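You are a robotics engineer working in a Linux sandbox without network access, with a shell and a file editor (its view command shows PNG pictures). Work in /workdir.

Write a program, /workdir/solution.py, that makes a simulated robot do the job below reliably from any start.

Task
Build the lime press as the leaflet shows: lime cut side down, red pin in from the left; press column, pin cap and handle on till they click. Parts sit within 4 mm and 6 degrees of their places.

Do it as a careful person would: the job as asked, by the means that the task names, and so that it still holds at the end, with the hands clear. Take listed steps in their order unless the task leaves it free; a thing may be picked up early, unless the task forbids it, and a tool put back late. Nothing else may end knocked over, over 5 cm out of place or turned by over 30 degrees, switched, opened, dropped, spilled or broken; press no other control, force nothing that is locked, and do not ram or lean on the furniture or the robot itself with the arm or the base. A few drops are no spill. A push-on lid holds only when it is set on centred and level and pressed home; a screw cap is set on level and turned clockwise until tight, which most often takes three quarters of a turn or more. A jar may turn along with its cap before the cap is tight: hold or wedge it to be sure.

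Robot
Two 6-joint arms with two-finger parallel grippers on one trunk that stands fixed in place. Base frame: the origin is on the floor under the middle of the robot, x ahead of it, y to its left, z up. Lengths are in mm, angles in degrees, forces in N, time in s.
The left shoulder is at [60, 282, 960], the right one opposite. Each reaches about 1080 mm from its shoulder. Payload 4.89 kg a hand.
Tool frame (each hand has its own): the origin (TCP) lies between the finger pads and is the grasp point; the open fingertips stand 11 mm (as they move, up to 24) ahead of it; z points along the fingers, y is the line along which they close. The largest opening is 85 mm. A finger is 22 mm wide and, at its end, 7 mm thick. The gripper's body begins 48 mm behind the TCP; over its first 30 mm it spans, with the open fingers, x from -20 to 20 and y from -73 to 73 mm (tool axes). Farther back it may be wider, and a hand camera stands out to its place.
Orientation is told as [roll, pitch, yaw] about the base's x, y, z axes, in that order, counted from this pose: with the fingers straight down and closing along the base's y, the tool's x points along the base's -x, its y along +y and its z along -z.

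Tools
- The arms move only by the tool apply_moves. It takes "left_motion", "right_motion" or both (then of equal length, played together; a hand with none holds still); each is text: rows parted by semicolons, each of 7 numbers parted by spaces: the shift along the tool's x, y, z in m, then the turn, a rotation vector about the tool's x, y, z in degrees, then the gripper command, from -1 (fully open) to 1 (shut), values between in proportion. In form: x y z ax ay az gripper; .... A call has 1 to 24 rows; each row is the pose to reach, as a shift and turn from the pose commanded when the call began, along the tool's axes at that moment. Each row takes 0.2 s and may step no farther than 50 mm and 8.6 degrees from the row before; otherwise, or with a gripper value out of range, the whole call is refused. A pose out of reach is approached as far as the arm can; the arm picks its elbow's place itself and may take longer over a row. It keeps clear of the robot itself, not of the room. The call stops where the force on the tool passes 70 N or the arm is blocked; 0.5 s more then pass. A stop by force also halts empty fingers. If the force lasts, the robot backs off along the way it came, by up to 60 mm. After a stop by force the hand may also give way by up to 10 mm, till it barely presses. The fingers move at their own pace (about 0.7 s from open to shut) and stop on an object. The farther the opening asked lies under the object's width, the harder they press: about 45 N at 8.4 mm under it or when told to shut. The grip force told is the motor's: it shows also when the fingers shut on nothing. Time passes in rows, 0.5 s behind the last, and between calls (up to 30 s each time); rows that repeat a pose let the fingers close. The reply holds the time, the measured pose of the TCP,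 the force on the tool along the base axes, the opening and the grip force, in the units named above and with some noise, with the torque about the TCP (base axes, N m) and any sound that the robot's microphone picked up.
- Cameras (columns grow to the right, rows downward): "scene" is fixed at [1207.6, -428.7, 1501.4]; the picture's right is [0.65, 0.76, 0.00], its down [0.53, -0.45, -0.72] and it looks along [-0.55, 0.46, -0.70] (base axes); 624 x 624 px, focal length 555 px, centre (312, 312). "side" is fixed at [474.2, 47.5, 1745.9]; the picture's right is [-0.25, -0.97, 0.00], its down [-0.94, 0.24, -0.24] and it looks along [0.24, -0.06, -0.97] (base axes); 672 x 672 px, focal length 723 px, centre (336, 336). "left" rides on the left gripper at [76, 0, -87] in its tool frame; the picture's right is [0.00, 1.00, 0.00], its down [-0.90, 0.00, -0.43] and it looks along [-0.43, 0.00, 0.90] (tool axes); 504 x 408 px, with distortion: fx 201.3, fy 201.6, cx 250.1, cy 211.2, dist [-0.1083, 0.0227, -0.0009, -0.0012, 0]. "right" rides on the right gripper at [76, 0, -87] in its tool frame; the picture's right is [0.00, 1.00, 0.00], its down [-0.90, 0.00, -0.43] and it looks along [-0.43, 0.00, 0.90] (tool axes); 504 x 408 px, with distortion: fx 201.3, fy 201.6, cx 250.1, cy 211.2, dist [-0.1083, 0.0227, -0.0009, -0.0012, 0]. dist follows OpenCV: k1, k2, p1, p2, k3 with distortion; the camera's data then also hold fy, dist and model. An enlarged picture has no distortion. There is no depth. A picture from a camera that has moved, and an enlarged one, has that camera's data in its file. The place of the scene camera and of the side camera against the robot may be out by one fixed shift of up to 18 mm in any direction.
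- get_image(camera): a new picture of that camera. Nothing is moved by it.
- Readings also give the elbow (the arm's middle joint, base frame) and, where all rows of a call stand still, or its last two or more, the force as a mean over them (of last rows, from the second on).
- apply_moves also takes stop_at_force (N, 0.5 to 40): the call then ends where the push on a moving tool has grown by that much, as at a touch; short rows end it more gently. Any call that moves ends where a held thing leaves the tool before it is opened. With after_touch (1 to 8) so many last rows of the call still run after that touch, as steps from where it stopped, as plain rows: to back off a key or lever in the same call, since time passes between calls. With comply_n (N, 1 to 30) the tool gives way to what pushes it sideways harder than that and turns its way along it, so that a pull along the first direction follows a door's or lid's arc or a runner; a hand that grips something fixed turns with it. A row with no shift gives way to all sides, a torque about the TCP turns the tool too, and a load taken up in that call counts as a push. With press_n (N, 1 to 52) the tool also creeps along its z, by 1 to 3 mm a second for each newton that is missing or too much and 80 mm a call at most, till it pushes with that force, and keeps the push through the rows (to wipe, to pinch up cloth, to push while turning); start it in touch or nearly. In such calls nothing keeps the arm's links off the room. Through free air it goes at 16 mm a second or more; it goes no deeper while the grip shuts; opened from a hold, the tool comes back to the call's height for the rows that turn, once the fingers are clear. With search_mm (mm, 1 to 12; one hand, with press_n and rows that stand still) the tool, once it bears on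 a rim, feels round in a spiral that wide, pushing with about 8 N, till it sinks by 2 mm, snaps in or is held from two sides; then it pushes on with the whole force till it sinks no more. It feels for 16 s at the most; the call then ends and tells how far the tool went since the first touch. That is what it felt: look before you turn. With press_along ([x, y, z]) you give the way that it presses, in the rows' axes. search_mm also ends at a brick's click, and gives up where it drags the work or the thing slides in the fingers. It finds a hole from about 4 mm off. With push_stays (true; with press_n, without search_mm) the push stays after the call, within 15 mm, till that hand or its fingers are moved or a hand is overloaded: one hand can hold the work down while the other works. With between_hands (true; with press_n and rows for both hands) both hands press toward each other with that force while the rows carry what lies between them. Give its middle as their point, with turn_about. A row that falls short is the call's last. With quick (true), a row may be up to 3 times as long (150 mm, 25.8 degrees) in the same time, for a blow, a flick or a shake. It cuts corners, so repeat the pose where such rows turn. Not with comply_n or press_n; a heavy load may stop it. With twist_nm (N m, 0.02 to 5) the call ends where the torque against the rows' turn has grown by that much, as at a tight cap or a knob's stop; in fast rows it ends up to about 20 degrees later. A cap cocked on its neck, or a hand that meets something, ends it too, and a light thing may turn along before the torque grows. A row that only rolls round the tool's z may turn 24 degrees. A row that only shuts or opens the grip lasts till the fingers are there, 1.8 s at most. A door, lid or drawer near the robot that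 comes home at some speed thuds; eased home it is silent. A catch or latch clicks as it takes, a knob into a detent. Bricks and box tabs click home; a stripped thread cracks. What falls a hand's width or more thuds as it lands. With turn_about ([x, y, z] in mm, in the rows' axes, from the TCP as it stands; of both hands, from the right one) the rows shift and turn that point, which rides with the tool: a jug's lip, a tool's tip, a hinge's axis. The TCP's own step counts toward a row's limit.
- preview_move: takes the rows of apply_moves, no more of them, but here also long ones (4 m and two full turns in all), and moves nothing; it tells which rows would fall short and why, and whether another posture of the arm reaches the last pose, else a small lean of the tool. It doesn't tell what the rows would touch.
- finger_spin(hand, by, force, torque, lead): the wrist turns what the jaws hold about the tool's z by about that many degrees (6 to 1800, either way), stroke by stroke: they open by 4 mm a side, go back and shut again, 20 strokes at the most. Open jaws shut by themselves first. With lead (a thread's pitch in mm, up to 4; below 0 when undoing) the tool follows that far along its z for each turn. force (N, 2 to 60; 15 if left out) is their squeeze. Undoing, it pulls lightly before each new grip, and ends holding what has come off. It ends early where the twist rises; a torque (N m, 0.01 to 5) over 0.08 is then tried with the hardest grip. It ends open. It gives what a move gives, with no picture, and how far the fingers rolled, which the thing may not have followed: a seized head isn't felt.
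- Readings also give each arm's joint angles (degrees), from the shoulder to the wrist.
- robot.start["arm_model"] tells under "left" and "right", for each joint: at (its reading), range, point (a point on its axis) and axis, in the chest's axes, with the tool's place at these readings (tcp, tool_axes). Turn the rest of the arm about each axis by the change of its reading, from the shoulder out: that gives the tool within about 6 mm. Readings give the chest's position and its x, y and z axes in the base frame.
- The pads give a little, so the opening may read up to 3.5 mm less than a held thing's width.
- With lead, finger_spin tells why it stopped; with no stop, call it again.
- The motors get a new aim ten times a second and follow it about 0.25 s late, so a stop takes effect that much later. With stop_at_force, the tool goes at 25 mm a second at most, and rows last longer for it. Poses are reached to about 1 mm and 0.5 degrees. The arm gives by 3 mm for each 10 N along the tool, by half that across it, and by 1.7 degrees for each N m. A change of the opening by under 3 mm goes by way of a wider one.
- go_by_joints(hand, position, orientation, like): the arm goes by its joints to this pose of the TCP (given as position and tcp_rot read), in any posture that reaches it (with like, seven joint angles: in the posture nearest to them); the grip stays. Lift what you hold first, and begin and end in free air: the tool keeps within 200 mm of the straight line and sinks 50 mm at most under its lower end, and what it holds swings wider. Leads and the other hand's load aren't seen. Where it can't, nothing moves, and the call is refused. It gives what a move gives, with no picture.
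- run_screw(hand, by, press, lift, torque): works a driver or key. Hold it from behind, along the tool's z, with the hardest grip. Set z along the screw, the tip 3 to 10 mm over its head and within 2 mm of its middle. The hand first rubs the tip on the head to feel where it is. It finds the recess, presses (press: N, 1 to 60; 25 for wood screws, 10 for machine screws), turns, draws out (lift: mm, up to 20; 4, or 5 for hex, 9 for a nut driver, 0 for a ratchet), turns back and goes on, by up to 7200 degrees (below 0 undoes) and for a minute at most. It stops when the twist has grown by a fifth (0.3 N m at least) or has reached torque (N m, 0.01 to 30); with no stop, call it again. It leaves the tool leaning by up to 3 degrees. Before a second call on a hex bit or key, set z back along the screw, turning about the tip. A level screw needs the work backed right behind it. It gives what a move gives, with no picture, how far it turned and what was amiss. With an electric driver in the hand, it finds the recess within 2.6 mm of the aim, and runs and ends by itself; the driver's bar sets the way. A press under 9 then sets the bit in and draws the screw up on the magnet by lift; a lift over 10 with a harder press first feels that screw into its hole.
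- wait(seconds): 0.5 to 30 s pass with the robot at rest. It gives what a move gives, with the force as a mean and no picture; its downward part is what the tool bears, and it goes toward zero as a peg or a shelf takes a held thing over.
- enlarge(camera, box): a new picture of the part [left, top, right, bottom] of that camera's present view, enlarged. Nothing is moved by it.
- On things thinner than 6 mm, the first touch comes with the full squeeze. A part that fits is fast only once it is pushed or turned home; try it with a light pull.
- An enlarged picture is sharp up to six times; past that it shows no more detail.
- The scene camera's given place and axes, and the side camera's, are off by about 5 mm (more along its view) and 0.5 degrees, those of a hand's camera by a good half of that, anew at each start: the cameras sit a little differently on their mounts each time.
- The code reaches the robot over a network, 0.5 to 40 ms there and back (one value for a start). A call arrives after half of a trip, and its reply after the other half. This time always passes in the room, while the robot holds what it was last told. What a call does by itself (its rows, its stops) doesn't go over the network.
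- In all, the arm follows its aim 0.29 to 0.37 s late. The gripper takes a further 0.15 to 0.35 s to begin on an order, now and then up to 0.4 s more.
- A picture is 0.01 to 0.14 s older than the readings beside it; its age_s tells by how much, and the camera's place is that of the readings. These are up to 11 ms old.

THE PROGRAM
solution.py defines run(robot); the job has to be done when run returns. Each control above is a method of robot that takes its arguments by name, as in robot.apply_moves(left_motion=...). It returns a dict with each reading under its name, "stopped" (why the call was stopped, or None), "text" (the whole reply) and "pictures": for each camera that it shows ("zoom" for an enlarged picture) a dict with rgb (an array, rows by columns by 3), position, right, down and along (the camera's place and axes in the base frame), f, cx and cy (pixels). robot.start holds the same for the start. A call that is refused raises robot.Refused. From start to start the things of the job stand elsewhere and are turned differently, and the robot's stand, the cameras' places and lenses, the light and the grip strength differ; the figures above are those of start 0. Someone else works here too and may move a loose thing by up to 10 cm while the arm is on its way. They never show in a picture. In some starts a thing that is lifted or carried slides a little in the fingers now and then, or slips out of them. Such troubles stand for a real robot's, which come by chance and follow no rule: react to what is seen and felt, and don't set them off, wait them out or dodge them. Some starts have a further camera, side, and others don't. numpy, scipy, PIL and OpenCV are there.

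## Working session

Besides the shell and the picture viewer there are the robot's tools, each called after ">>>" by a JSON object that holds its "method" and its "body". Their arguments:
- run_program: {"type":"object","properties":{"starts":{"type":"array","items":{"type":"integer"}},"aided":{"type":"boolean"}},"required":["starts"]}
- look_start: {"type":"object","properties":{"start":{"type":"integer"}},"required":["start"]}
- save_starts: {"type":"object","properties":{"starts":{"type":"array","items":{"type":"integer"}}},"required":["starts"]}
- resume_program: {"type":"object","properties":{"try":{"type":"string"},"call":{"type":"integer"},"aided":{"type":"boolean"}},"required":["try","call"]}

Start 0 reads:
clock: 0.0
left_position: [622.6, 285.3, 1035.2]
left_tcp_rot: [0.0, 0.0, 0.0]
left_ft_force: [0.6, -0.8, -0.4]
left_wrist_torque: [0.01, 0.03, -0.02]
left_finger_gap: 85.4
left_grip_force: 0.0
left_joint angles: [0.1, 11.3, 0.0, 93.4, 104.7, 90.0, 0.1]
left_elbow: [141.7, 412.4, 1376.3]
right_position: [481.8, -286.2, 1042.5]
right_tcp_rot: [0.0, 0.0, 0.0]
right_ft_force: [-0.4, 0.1, 0.8]
right_wrist_torque: [0.03, -0.03, 0.01]
right_finger_gap: 85.6
right_grip_force: 0.0
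right_joint angles: [0.0, -7.8, 0.0, 112.1, 104.2, 90.0, 0.0]
right_elbow: [0.6, -409.9, 1381.7]
chest position: [0.1, 0.1, 960.0]
chest axes: [[1.0, 0.0, 0.0], [0.0, 1.0, 0.0], [0.0, 0.0, 1.0]]
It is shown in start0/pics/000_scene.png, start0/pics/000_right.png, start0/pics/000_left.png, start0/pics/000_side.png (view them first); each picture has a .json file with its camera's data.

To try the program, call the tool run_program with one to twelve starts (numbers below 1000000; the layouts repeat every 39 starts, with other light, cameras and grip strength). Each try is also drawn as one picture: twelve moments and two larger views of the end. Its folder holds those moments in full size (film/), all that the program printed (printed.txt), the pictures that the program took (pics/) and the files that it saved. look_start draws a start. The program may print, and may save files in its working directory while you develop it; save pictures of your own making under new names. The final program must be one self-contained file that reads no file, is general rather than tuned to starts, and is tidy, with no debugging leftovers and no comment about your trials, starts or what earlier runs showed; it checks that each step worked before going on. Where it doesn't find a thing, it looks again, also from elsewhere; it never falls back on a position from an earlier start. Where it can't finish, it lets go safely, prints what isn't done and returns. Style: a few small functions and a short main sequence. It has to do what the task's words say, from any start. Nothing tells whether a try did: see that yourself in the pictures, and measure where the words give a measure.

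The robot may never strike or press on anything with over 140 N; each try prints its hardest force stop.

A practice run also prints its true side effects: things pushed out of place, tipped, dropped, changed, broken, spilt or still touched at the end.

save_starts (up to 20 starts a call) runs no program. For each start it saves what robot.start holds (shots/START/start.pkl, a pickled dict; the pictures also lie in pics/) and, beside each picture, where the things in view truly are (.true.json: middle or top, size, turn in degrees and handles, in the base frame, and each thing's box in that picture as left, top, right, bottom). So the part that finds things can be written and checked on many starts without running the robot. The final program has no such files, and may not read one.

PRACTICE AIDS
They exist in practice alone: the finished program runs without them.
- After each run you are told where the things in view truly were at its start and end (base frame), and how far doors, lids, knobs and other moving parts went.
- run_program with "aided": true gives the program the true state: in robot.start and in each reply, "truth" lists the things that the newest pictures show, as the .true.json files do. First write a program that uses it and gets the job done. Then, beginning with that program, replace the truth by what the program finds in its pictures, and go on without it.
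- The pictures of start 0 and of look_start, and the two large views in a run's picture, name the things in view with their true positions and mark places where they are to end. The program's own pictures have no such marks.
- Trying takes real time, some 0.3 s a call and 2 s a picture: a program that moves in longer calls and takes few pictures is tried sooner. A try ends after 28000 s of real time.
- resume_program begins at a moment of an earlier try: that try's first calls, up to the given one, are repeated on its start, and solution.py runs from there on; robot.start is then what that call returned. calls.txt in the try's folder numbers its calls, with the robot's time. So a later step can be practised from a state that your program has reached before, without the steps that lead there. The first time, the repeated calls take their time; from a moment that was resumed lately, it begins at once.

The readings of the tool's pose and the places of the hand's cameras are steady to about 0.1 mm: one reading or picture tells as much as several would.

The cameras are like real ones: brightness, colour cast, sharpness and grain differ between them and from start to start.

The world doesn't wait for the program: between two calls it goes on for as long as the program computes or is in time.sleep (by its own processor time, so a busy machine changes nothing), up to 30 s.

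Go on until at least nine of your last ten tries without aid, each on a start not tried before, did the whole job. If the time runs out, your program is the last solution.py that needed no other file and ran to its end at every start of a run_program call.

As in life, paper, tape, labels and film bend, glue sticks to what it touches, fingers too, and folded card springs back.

```bash
cd /workdir; ls -laR . | head -60; cat start0/pics/*.json
```

```text
.:
total 16
drwxr-xr-x  4 agent agent 4096 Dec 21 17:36 .
drwxr-xr-x 22 root  root  4096 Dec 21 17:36 ..
drwxr-xr-x  2 agent agent 4096 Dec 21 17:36 pics
drwxr-xr-x  3 agent agent 4096 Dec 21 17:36 start0

./pics:
total 8
drwxr-xr-x 2 agent agent 4096 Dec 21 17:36 .
drwxr-xr-x 4 agent agent 4096 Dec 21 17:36 ..

./start0:
total 12
drwxr-xr-x 3 agent agent 4096 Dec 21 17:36 .
drwxr-xr-x 4 agent agent 4096 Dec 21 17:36 ..
drwxr-xr-x 2 agent agent 4096 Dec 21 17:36 pics

./start0/pics:
total 1776
drwxr-xr-x 2 agent agent   4096 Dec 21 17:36 .
drwxr-xr-x 3 agent agent   4096 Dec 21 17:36 ..
-rw-r--r-- 1 agent agent    272 Jan  1  1970 000_left.json
-rw-r--r-- 1 agent agent 290556 Jan  1  1970 000_left.png
-rw-r--r-- 1 agent agent    275 Jan  1  1970 000_right.json
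-rw-r--r-- 1 agent agent 263199 Jan  1  1970 000_right.png
-rw-r--r-- 1 agent agent    196 Jan  1  1970 000_scene.json
-rw-r--r-- 1 agent agent 650315 Jan  1  1970 000_scene.png
-rw-r--r-- 1 agent agent    196 Jan  1  1970 000_side.json
-rw-r--r-- 1 agent agent 583409 Jan  1  1970 000_side.png
{"position": [546.3, 284.4, 1121.5], "right": [-0.0003, 1.0, -0.0002], "down": [0.9025, 0.0004, 0.4307], "along": [0.4307, -0.0, -0.9025], "f": 201.3, "cx": 250.1, "cy": 211.2, "fy": 201.6, "dist": [-0.1083, 0.0227, -0.0009, -0.0012, 0], "model": "radial", "age_s": 0.046}{"position": [405.5, -285.9, 1129.6], "right": [-0.0002, 1.0, 0.0006], "down": [0.9027, -0.0001, 0.4305], "along": [0.4305, 0.0006, -0.9027], "f": 201.3, "cx": 250.1, "cy": 211.2, "fy": 201.6, "dist": [-0.1083, 0.0227, -0.0009, -0.0012, 0], "model": "radial", "age_s": 0.046}{"position": [1207.6, -428.7, 1501.4], "right": [0.6477, 0.7619, 0.0], "down": [0.5314, -0.4517, -0.7166], "along": [-0.546, 0.4641, -0.6975], "f": 555.4, "cx": 312.0, "cy": 312.0, "age_s": 0.042}{"position": [474.2, 47.5, 1745.9], "right": [-0.2475, -0.9689, 0.0], "down": [-0.9399, 0.2401, -0.2428], "along": [0.2352, -0.0601, -0.9701], "f": 723.0, "cx": 336.0, "cy": 336.0, "age_s": 0.018}
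```

View /workdir/start0/pics/000_scene.png

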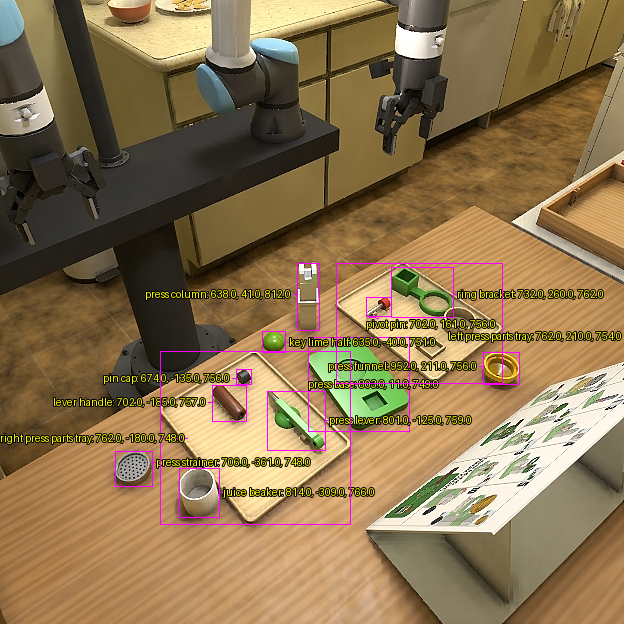

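View /workdir/start0/pics/000_side.png

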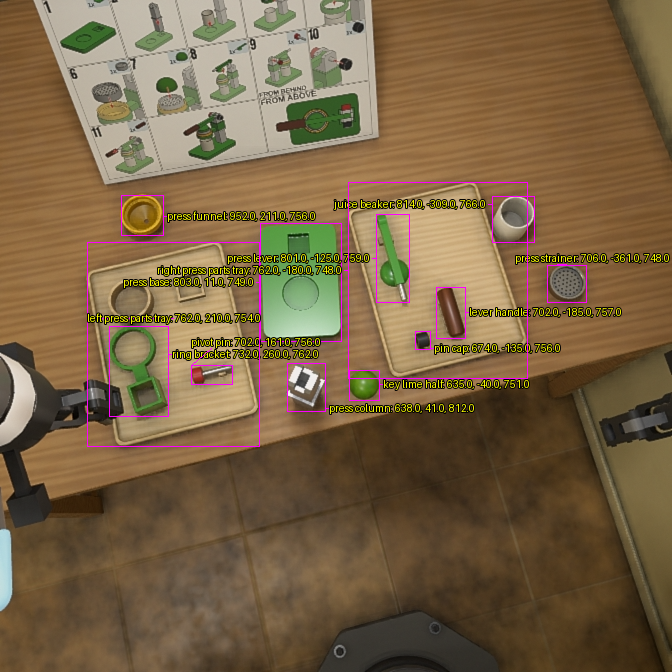

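View /workdir/start0/pics/000_left.png

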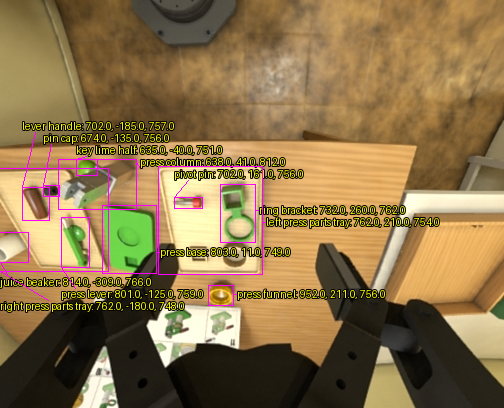

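View /workdir/start0/pics/000_right.png

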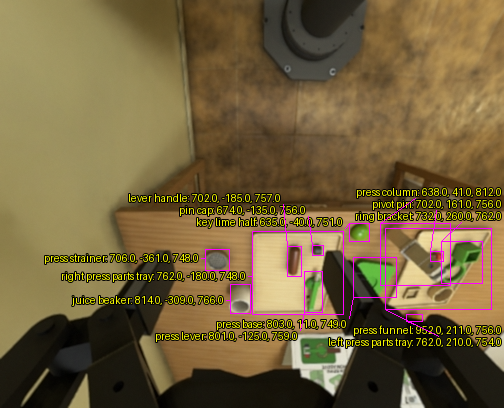

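>>> {"method": "save_starts", "body": {"starts": [0,1,2,3,4,5,6,7,8,9,10,11,12,13,14,15,16,17,18,19]}}

```text
shots/0: start.pkl, pics/000_scene.true.json, pics/000_right.true.json, pics/000_left.true.json, pics/000_side.true.json
shots/1: start.pkl, pics/000_scene.true.json, pics/000_right.true.json, pics/000_left.true.json, pics/000_side.true.json
shots/2: start.pkl, pics/000_scene.true.json, pics/000_right.true.json, pics/000_left.true.json, pics/000_side.true.json
shots/3: start.pkl, pics/000_scene.true.json, pics/000_right.true.json, pics/000_left.true.json, pics/000_side.true.json
shots/4: start.pkl, pics/000_scene.true.json, pics/000_right.true.json, pics/000_left.true.json, pics/000_side.true.json
shots/5: start.pkl, pics/000_scene.true.json, pics/000_right.true.json, pics/000_left.true.json, pics/000_side.true.json
shots/6: start.pkl, pics/000_scene.true.json, pics/000_right.true.json, pics/000_left.true.json, pics/000_side.true.json
shots/7: start.pkl, pics/000_scene.true.json, pics/000_right.true.json, pics/000_left.true.json, pics/000_side.true.json
shots/8: start.pkl, pics/000_scene.true.json, pics/000_right.true.json, pics/000_left.true.json, pics/000_side.true.json
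shots/9: start.pkl, pics/000_scene.true.json, pics/000_right.true.json, pics/000_left.true.json, pics/000_side.true.json
shots/10: start.pkl, pics/000_scene.true.json, pics/000_right.true.json, pics/000_left.true.json, pics/000_side.true.json
shots/11: start.pkl, pics/000_scene.true.json, pics/000_right.true.json, pics/000_left.true.json, pics/000_side.true.json
shots/12: start.pkl, pics/000_scene.true.json, pics/000_right.true.json, pics/000_left.true.json, pics/000_side.true.json
shots/13: start.pkl, pics/000_scene.true.json, pics/000_right.true.json, pics/000_left.true.json, pics/000_side.true.json
shots/14: start.pkl, pics/000_scene.true.json, pics/000_right.true.json, pics/000_left.true.json, pics/000_side.true.json
shots/15: start.pkl, pics/000_scene.true.json, pics/000_right.true.json, pics/000_left.true.json, pics/000_side.true.json
shots/16: start.pkl, pics/000_scene.true.json, pics/000_right.true.json, pics/000_left.true.json, pics/000_side.true.json
shots/17: start.pkl, pics/000_scene.true.json, pics/000_right.true.json, pics/000_left.true.json, pics/000_side.true.json
shots/18: start.pkl, pics/000_scene.true.json, pics/000_right.true.json, pics/000_left.true.json, pics/000_side.true.json
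shots/19: start.pkl, pics/000_scene.true.json, pics/000_right.true.json, pics/000_left.true.json, pics/000_side.true.json
```

```bash
cd /workdir; ls -R shots | head -40; cat shots/0/pics/*scene*.true.json; nproc; free -g; python3 -c "import cv2, scipy, numpy, sys; print(cv2.__version__, scipy.__version__, numpy.__version__, sys.version)"; pip list 2>/dev/null
```

```text
shots:
0
1
10
11
12
13
14
15
16
17
18
19
2
3
4
5
6
7
8
9

shots/0:
pics
start.pkl

shots/0/pics:
000_left.json
000_left.png
000_left.true.json
000_right.json
000_right.png
000_right.true.json
000_scene.json
000_scene.png
000_scene.true.json
000_side.json
000_side.png
000_side.true.json

{"time_s": 0.0, "things": [{"name": "press base", "centre": [803.0, 11.0, 749.0], "size": [110.0, 170.0, 18.0], "yaw": -101.0, "tilt": 0, "foot_top_z": [740.0, 757.0], "box": [308, 337, 409, 431]}, {"name": "juice beaker", "centre": [814.0, -309.0, 766.0], "size": [49.0, 49.0, 52.0], "yaw": -137.0, "tilt": 0, "foot_top_z": [740.0, 792.0], "box": [179, 468, 219, 517]}, {"name": "ring bracket", "centre": [732.0, 260.0, 762.0], "size": [63.0, 126.0, 34.0], "yaw": 98.0, "tilt": 0, "foot_top_z": [745.0, 779.0], "box": [391, 267, 453, 317]}, {"name": "press funnel", "centre": [952.0, 211.0, 756.0], "size": [58.0, 58.0, 32.0], "yaw": -95.0, "tilt": 0, "foot_top_z": [740.0, 772.0], "box": [483, 352, 519, 384]}, {"name": "press strainer", "centre": [706.0, -361.0, 748.0], "size": [50.0, 50.0, 16.0], "yaw": -83.0, "tilt": 0, "foot_top_z": [740.0, 756.0], "box": [115, 451, 152, 486]}, {"name": "key lime half", "centre": [635.0, -40.0, 751.0], "size": [42.0, 42.0, 22.0], "yaw": -61.0, "tilt": 0, "foot_top_z": [740.0, 762.0], "box": [262, 331, 285, 352]}, {"name": "press lever", "centre": [801.0, -125.0, 759.0], "size": [42.0, 28.0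, 134.0], "yaw": -90.0, "tilt": 90, "foot_top_z": [745.0, 773.0], "box": [267, 391, 325, 450]}, {"name": "pivot pin", "centre": [702.0, 161.0, 756.0], "size": [22.0, 22.0, 56.0], "yaw": 90.0, "tilt": 90, "foot_top_z": [745.0, 767.0], "box": [366, 297, 391, 316]}, {"name": "press column", "centre": [638.0, 41.0, 812.0], "size": [38.0, 38.0, 145.0], "yaw": 52.0, "tilt": 0, "foot_top_z": [740.0, 885.0], "box": [297, 263, 319, 330]}, {"name": "pin cap", "centre": [674.0, -135.0, 756.0], "size": [22.0, 22.0, 16.0], "yaw": 92.0, "tilt": 90, "foot_top_z": [745.0, 767.0], "box": [236, 369, 251, 384]}, {"name": "lever handle", "centre": [702.0, -185.0, 757.0], "size": [24.0, 24.0, 70.0], "yaw": -90.0, "tilt": 90, "foot_top_z": [745.0, 769.0], "box": [212, 385, 246, 421]}, {"name": "left press parts tray", "centre": [762.0, 210.0, 754.0], "size": [200.0, 260.0, 28.0], "yaw": -90.0, "tilt": 0, "foot_top_z": [740.0, 768.0], "box": [336, 263, 502, 383]}, {"name": "right press parts tray", "centre": [762.0, -180.0, 748.0], "size": [200.0, 260.0, 16.0], "yaw": -90.0, "tilt": 0, "foot_top_z": [740.0, 756.0], "box": [160, 351, 350, 524]}]}2
               total        used        free      shared  buff/cache   available
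Mem:               3           0           3           0           0           3
Swap:              0           0           0
4.12.0 1.16.1 2.3.5 3.13.15 (main, Aug  5 2026, 12:25:43) [GCC 15.3.0]
```

>>> {"method": "save_starts", "body": {"starts": [20,21,22,23,24,25,26,27,28,29,30,31,32,33,34,35,36,37,38,39]}}

```text
shots/20: start.pkl, pics/000_scene.true.json, pics/000_right.true.json, pics/000_left.true.json, pics/000_side.true.json
shots/21: start.pkl, pics/000_scene.true.json, pics/000_right.true.json, pics/000_left.true.json, pics/000_side.true.json
shots/22: start.pkl, pics/000_scene.true.json, pics/000_right.true.json, pics/000_left.true.json, pics/000_side.true.json
shots/23: start.pkl, pics/000_scene.true.json, pics/000_right.true.json, pics/000_left.true.json, pics/000_side.true.json
shots/24: start.pkl, pics/000_scene.true.json, pics/000_right.true.json, pics/000_left.true.json, pics/000_side.true.json
shots/25: start.pkl, pics/000_scene.true.json, pics/000_right.true.json, pics/000_left.true.json, pics/000_side.true.json
shots/26: start.pkl, pics/000_scene.true.json, pics/000_right.true.json, pics/000_left.true.json, pics/000_side.true.json
shots/27: start.pkl, pics/000_scene.true.json, pics/000_right.true.json, pics/000_left.true.json, pics/000_side.true.json
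shots/28: start.pkl, pics/000_scene.true.json, pics/000_right.true.json, pics/000_left.true.json, pics/000_side.true.json
shots/29: start.pkl, pics/000_scene.true.json, pics/000_right.true.json, pics/000_left.true.json, pics/000_side.true.json
shots/30: start.pkl, pics/000_scene.true.json, pics/000_right.true.json, pics/000_left.true.json, pics/000_side.true.json
shots/31: start.pkl, pics/000_scene.true.json, pics/000_right.true.json, pics/000_left.true.json, pics/000_side.true.json
shots/32: start.pkl, pics/000_scene.true.json, pics/000_right.true.json, pics/000_left.true.json, pics/000_side.true.json
shots/33: start.pkl, pics/000_scene.true.json, pics/000_right.true.json, pics/000_left.true.json, pics/000_side.true.json
shots/34: start.pkl, pics/000_scene.true.json, pics/000_right.true.json, pics/000_left.true.json, pics/000_side.true.json
shots/35: start.pkl, pics/000_scene.true.json, pics/000_right.true.json, pics/000_left.true.json, pics/000_side.true.json
shots/36: start.pkl, pics/000_scene.true.json, pics/000_right.true.json, pics/000_left.true.json, pics/000_side.true.json
shots/37: start.pkl, pics/000_scene.true.json, pics/000_right.true.json, pics/000_left.true.json, pics/000_side.true.json
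shots/38: start.pkl, pics/000_scene.true.json, pics/000_right.true.json, pics/000_left.true.json, pics/000_side.true.json
shots/39: start.pkl, pics/000_scene.true.json, pics/000_right.true.json, pics/000_left.true.json, pics/000_side.true.json
```

```bash
cd /workdir; cat > solution.py <<'E'
import numpy as np
from PIL import Image
def run(robot):
    print(robot.start.keys())
    print([a for a in dir(robot) if not a.startswith('_')])
    boxes = [(30,0,400,190)]
    for x in (40,150,260):
        for y in (0,80):
            boxes.append((x,y,x+120,y+110))
    for b in boxes:
        r = robot.enlarge(camera='side', box=list(b))
        print(r['text'], r['pictures']['zoom']['rgb'].shape)
    for b in [(250,215,360,345),(280,350,390,420),(90,240,260,440),(340,180,480,360),(480,190,600,310),(110,180,180,250)]:
        r = robot.enlarge(camera='side', box=list(b))
    for b in [(270,250,370,350),(300,330,420,440),(350,250,500,390),(200,360,340,460),(100,440,230,530),(470,340,530,400)]:
        r = robot.enlarge(camera='scene', box=list(b))
    print({k:v for k,v in r['pictures']['zoom'].items() if k!='rgb'})
E
python3 - <<'E'
import pickle
s=pickle.load(open('/workdir/shots/0/start.pkl','rb'))
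for k,v in s.items():
    if k=='pictures':
        for c,p in v.items(): print(c,{a:(b if a!='rgb' else b.shape) for a,b in p.items()})
    else: print(k,':',v)
E
```

```text
stopped : None
text : clock: 0.0
left_position: [622.6, 285.3, 1035.2]
left_tcp_rot: [0.0, 0.0, 0.0]
left_ft_force: [0.6, -0.8, -0.4]
left_wrist_torque: [0.01, 0.03, -0.02]
left_finger_gap: 85.4
left_grip_force: 0.0
left_joint angles: [0.1, 11.3, 0.0, 93.4, 104.7, 90.0, 0.1]
left_elbow: [141.7, 412.4, 1376.3]
right_position: [481.8, -286.2, 1042.5]
right_tcp_rot: [0.0, 0.0, 0.0]
right_ft_force: [-0.4, 0.1, 0.8]
right_wrist_torque: [0.03, -0.03, 0.01]
right_finger_gap: 85.6
right_grip_force: 0.0
right_joint angles: [0.0, -7.8, 0.0, 112.1, 104.2, 90.0, 0.0]
right_elbow: [0.6, -409.9, 1381.7]
chest position: [0.1, 0.1, 960.0]
chest axes: [[1.0, 0.0, 0.0], [0.0, 1.0, 0.0], [0.0, 0.0, 1.0]]
clock : 0.0
left_position : [622.6, 285.3, 1035.2]
left_tcp_rot : [0.0, 0.0, 0.0]
left_ft_force : [0.6, -0.8, -0.4]
left_wrist_torque : [0.01, 0.03, -0.02]
left_finger_gap : 85.4
left_grip_force : 0.0
left_joint angles : [0.1, 11.3, 0.0, 93.4, 104.7, 90.0, 0.1]
left_elbow : [141.7, 412.4, 1376.3]
right_position : [481.8, -286.2, 1042.5]
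right_tcp_rot : [0.0, 0.0, 0.0]
right_ft_force : [-0.4, 0.1, 0.8]
right_wrist_torque : [0.03, -0.03, 0.01]
right_finger_gap : 85.6
right_grip_force : 0.0
right_joint angles : [0.0, -7.8, 0.0, 112.1, 104.2, 90.0, 0.0]
right_elbow : [0.6, -409.9, 1381.7]
chest position : [0.1, 0.1, 960.0]
chest axes : [[1.0, 0.0, 0.0], [0.0, 1.0, 0.0], [0.0, 0.0, 1.0]]
scene {'position': array([1207.6, -428.7, 1501.4]), 'right': array([0.6477, 0.7619, 0.    ]), 'down': array([ 0.5314, -0.4517, -0.7166]), 'along': array([-0.546 ,  0.4641, -0.6975]), 'f': 555.4, 'cx': 312.0, 'cy': 312.0, 'age_s': 0.042, 'rgb': (624, 624, 3)}
right {'position': array([ 405.5, -285.9, 1129.6]), 'right': array([-2.e-04,  1.e+00,  6.e-04]), 'down': array([ 9.027e-01, -1.000e-04,  4.305e-01]), 'along': array([ 4.305e-01,  6.000e-04, -9.027e-01]), 'f': 201.3, 'cx': 250.1, 'cy': 211.2, 'fy': 201.6, 'dist': array([-0.1083,  0.0227, -0.0009, -0.0012,  0.    ]), 'model': 'radial', 'age_s': 0.046, 'rgb': (408, 504, 3)}
left {'position': array([ 546.3,  284.4, 1121.5]), 'right': array([-3.e-04,  1.e+00, -2.e-04]), 'down': array([9.025e-01, 4.000e-04, 4.307e-01]), 'along': array([ 0.4307, -0.    , -0.9025]), 'f': 201.3, 'cx': 250.1, 'cy': 211.2, 'fy': 201.6, 'dist': array([-0.1083,  0.0227, -0.0009, -0.0012,  0.    ]), 'model': 'radial', 'age_s': 0.046, 'rgb': (408, 504, 3)}
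side {'position': array([ 474.2,   47.5, 1745.9]), 'right': array([-0.2475, -0.9689,  0.    ]), 'down': array([-0.9399,  0.2401, -0.2428]), 'along': array([ 0.2352, -0.0601, -0.9701]), 'f': 723.0, 'cx': 336.0, 'cy': 336.0, 'age_s': 0.018, 'rgb': (672, 672, 3)}
arm_model : {'left': {'at': [0.06, 11.33, 0.0, 93.4, 104.73, 89.98, 0.07], 'range': [[-170.0, 170.0], [-95.0, 112.0], [0.0, 0.0], [2.0, 164.0], [-66.0, 273.0], [-170.0, 170.0], [-175.0, 175.0]], 'point': [[60.0, 420.0, 0.0], [59.9, 282.0, 0.0], [59.9, 282.0, 0.0], [143.5, 412.9, 416.7], [522.6, 412.5, 317.1], [522.4, 285.5, 317.1], [622.5, 285.4, 217.1]], 'axis': [[0.0, 0.0, -1.0], [0.0011, 1.0, 0.0], [0.0, 0.0, 0.0], [0.0011, 1.0, 0.0], [-0.0011, -1.0, 0.0], [1.0, -0.0011, 0.0001], [-0.0001, 0.0003, 1.0]], 'slides': [False, False, False, False, False, False, False], 'tcp': [622.5, 285.3, 75.0], 'tool_axes': [[-1.0, -0.0002, -0.0001], [-0.0002, 1.0, -0.0003], [0.0001, -0.0003, -1.0]]}, 'right': {'at': [-0.02, -7.85, 0.0, 112.09, 104.24, 89.99, -0.02], 'range': [[-170.0, 170.0], [-95.0, 112.0], [0.0, 0.0], [2.0, 164.0], [-66.0, 273.0], [-170.0, 170.0], [-175.0, 175.0]], 'point': [[60.0, -420.0, 0.0], [60.1, -282.0, 0.0], [60.1, -282.0, 0.0], [2.0, -413.0, 421.0], [381.9, -413.1, 324.6], [382.0, -286.1, 324.6], [482.0, -286.2, 224.6]], 'axis': [[0.0, 0.0, 1.0], [0.0004, 1.0, 0.0], [0.0, 0.0, 0.0], [0.0004, 1.0, 0.0], [-0.0004, -1.0, 0.0], [-1.0, 0.0004, -0.0001], [0.0001, 0.0001, -1.0]], 'slides': [False, False, False, False, False, False, False], 'tcp': [482.0, -286.1, 82.6], 'tool_axes': [[-1.0, 0.0, -0.0001], [0.0, 1.0, 0.0001], [0.0001, 0.0001, -1.0]]}}
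```

>>> {"method": "run_program", "body": {"starts": [0], "aided": true}}

```text
start 0: the program ran to its end; ended at 1 s after 19 calls; force stops 0; side effects: none; picture: runs/003_start0/film.png
truly, at the start (base frame, mm): press base middle [803.0, 11.0, 749.0], turned -101.0 degrees; juice beaker middle [814.0, -309.0, 766.0], turned -137.0 degrees; ring bracket middle [732.0, 260.0, 762.0], turned 98.0 degrees; press funnel middle [952.0, 211.0, 756.0], turned -95.0 degrees; press strainer middle [706.0, -361.0, 748.0], turned -83.0 degrees; key lime half middle [635.0, -40.0, 751.0], turned -61.0 degrees; press lever middle [801.0, -125.0, 759.0], turned -90.0 degrees; pivot pin middle [702.0, 161.0, 756.0], turned 90.0 degrees; press column middle [638.0, 41.0, 812.0], turned 52.0 degrees; pin cap middle [674.0, -135.0, 756.0], turned 92.0 degrees; lever handle middle [702.0, -185.0, 757.0], turned -90.0 degrees; left press parts tray middle [762.0, 210.0, 754.0], turned -90.0 degrees; right press parts tray middle [762.0, -180.0, 748.0], turned -90.0 degrees
truly, at the end (base frame, mm): press base middle [803.0, 11.0, 749.0], turned -101.0 degrees; juice beaker middle [814.0, -309.0, 766.0], turned -137.0 degrees; ring bracket middle [732.0, 260.0, 762.0], turned 98.0 degrees; press funnel middle [952.0, 211.0, 756.0], turned -95.0 degrees; press strainer middle [706.0, -361.0, 748.0], turned -83.0 degrees; key lime half middle [635.0, -40.0, 751.0], turned -61.0 degrees; press lever middle [801.0, -125.0, 759.0], turned -90.0 degrees; pivot pin middle [702.0, 161.0, 756.0], turned 90.0 degrees; press column middle [638.0, 41.0, 812.0], turned 52.0 degrees; pin cap middle [674.0, -135.0, 756.0], turned 92.0 degrees; lever handle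 middle [702.0, -185.0, 757.0], turned -90.0 degrees; left press parts tray middle [762.0, 210.0, 754.0], turned -90.0 degrees; right press parts tray middle [762.0, -180.0, 748.0], turned -90.0 degrees
dict_keys(['stopped', 'text', 'clock', 'left_position', 'left_tcp_rot', 'left_ft_force', 'left_wrist_torque', 'left_finger_gap', 'left_grip_force', 'left_joint angles', 'left_elbow', 'right_position', 'right_tcp_rot', 'right_ft_force', 'right_wrist_torque', 'right_finger_gap', 'right_grip_force', 'right_joint angles', 'right_elbow', 'chest position', 'chest axes', 'truth', 'pictures', 'arm_model'])
['Refused', 'start']
1.82 times; it has an f, cx and cy of its own (672, 672, 3)
5.60 times; it has an f, cx and cy of its own (672, 672, 3)
5.60 times; it has an f, cx and cy of its own (672, 672, 3)
5.60 times; it has an f, cx and cy of its own (672, 672, 3)
5.60 times; it has an f, cx and cy of its own (672, 672, 3)
5.60 times; it has an f, cx and cy of its own (672, 672, 3)
5.60 times; it has an f, cx and cy of its own (672, 672, 3)
{'position': array([1207.6, -428.7, 1501.4]), 'right': array([0.6477, 0.7619, 0.    ]), 'down': array([ 0.5314, -0.4517, -0.7166]), 'along': array([-0.546 ,  0.4641, -0.6975]), 'f': 5776.4, 'cx': -1643.2, 'cy': -291.2, 'age_s': 0.049}
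```

```bash
cd /workdir; ls -R runs/003_start0; cat runs/003_start0/calls.txt
```

```text
runs/003_start0:
calls.txt
film
film.png
pics
printed.txt
solution.py

runs/003_start0/film:
00_0s.png
01_0s.png
02_0s.png
03_0s.png
04_0s.png
05_0s.png
06_1s.png
07_1s.png
08_1s.png
09_1s.png
10_1s.png
11_1s.png

runs/003_start0/pics:
000_left.json
000_left.png
000_right.json
000_right.png
000_scene.json
000_scene.png
000_side.json
000_side.png
001_zoom.json
001_zoom.png
002_zoom.json
002_zoom.png
003_zoom.json
003_zoom.png
004_zoom.json
004_zoom.png
005_zoom.json
005_zoom.png
006_zoom.json
006_zoom.png
007_zoom.json
007_zoom.png
008_zoom.json
008_zoom.png
009_zoom.json
009_zoom.png
010_zoom.json
010_zoom.png
011_zoom.json
011_zoom.png
012_zoom.json
012_zoom.png
013_zoom.json
013_zoom.png
014_zoom.json
014_zoom.png
015_zoom.json
015_zoom.png
016_zoom.json
016_zoom.png
017_zoom.json
017_zoom.png
018_zoom.json
018_zoom.png
019_zoom.json
019_zoom.png
1 0.1 s enlarge
2 0.1 s enlarge
3 0.1 s enlarge
4 0.1 s enlarge
5 0.2 s enlarge
6 0.2 s enlarge
7 0.2 s enlarge
8 0.3 s enlarge
9 0.3 s enlarge
10 0.3 s enlarge
11 0.4 s enlarge
12 0.4 s enlarge
13 0.5 s enlarge
14 0.5 s enlarge
15 0.5 s enlarge
16 0.6 s enlarge
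17 0.6 s enlarge
18 0.6 s enlarge
19 0.6 s enlarge
```

View /workdir/runs/003_start0/pics/001_zoom.png

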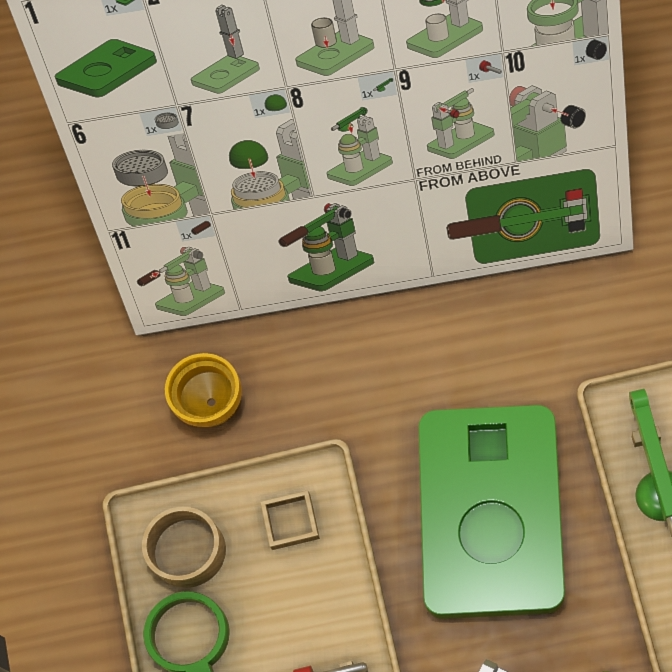

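```bash
cd /workdir; mkdir -p v; cat > mont.py <<'E'
import sys
from PIL import Image
def mont(files,out,cols=3,scale=1.0):
    ims=[Image.open(f).convert('RGB') if isinstance(f,str) else f for f in files]
    ims=[i.resize((int(i.width*scale),int(i.height*scale)),Image.LANCZOS) for i in ims]
    w=max(i.width for i in ims);h=max(i.height for i in ims)
    rows=(len(ims)+cols-1)//cols
    M=Image.new('RGB',(w*min(cols,len(ims)),h*rows))
    for k,i in enumerate(ims): M.paste(i,((k%cols)*w,(k//cols)*h))
    M.save(out)
if __name__=='__main__':
    mont(sys.argv[4:],sys.argv[1],int(sys.argv[2]),float(sys.argv[3]))
E
P=runs/003_start0/pics; python3 mont.py v/a.png 3 1 $P/002_zoom.png $P/004_zoom.png $P/006_zoom.png $P/003_zoom.png $P/005_zoom.png $P/007_zoom.png; python3 mont.py v/b.png 3 1 $P/00[89]_zoom.png $P/01[0-3]_zoom.png;  python3 mont.py v/c.png 3 1 $P/01[4-9]_zoom.png
```

```text
(no output)
```

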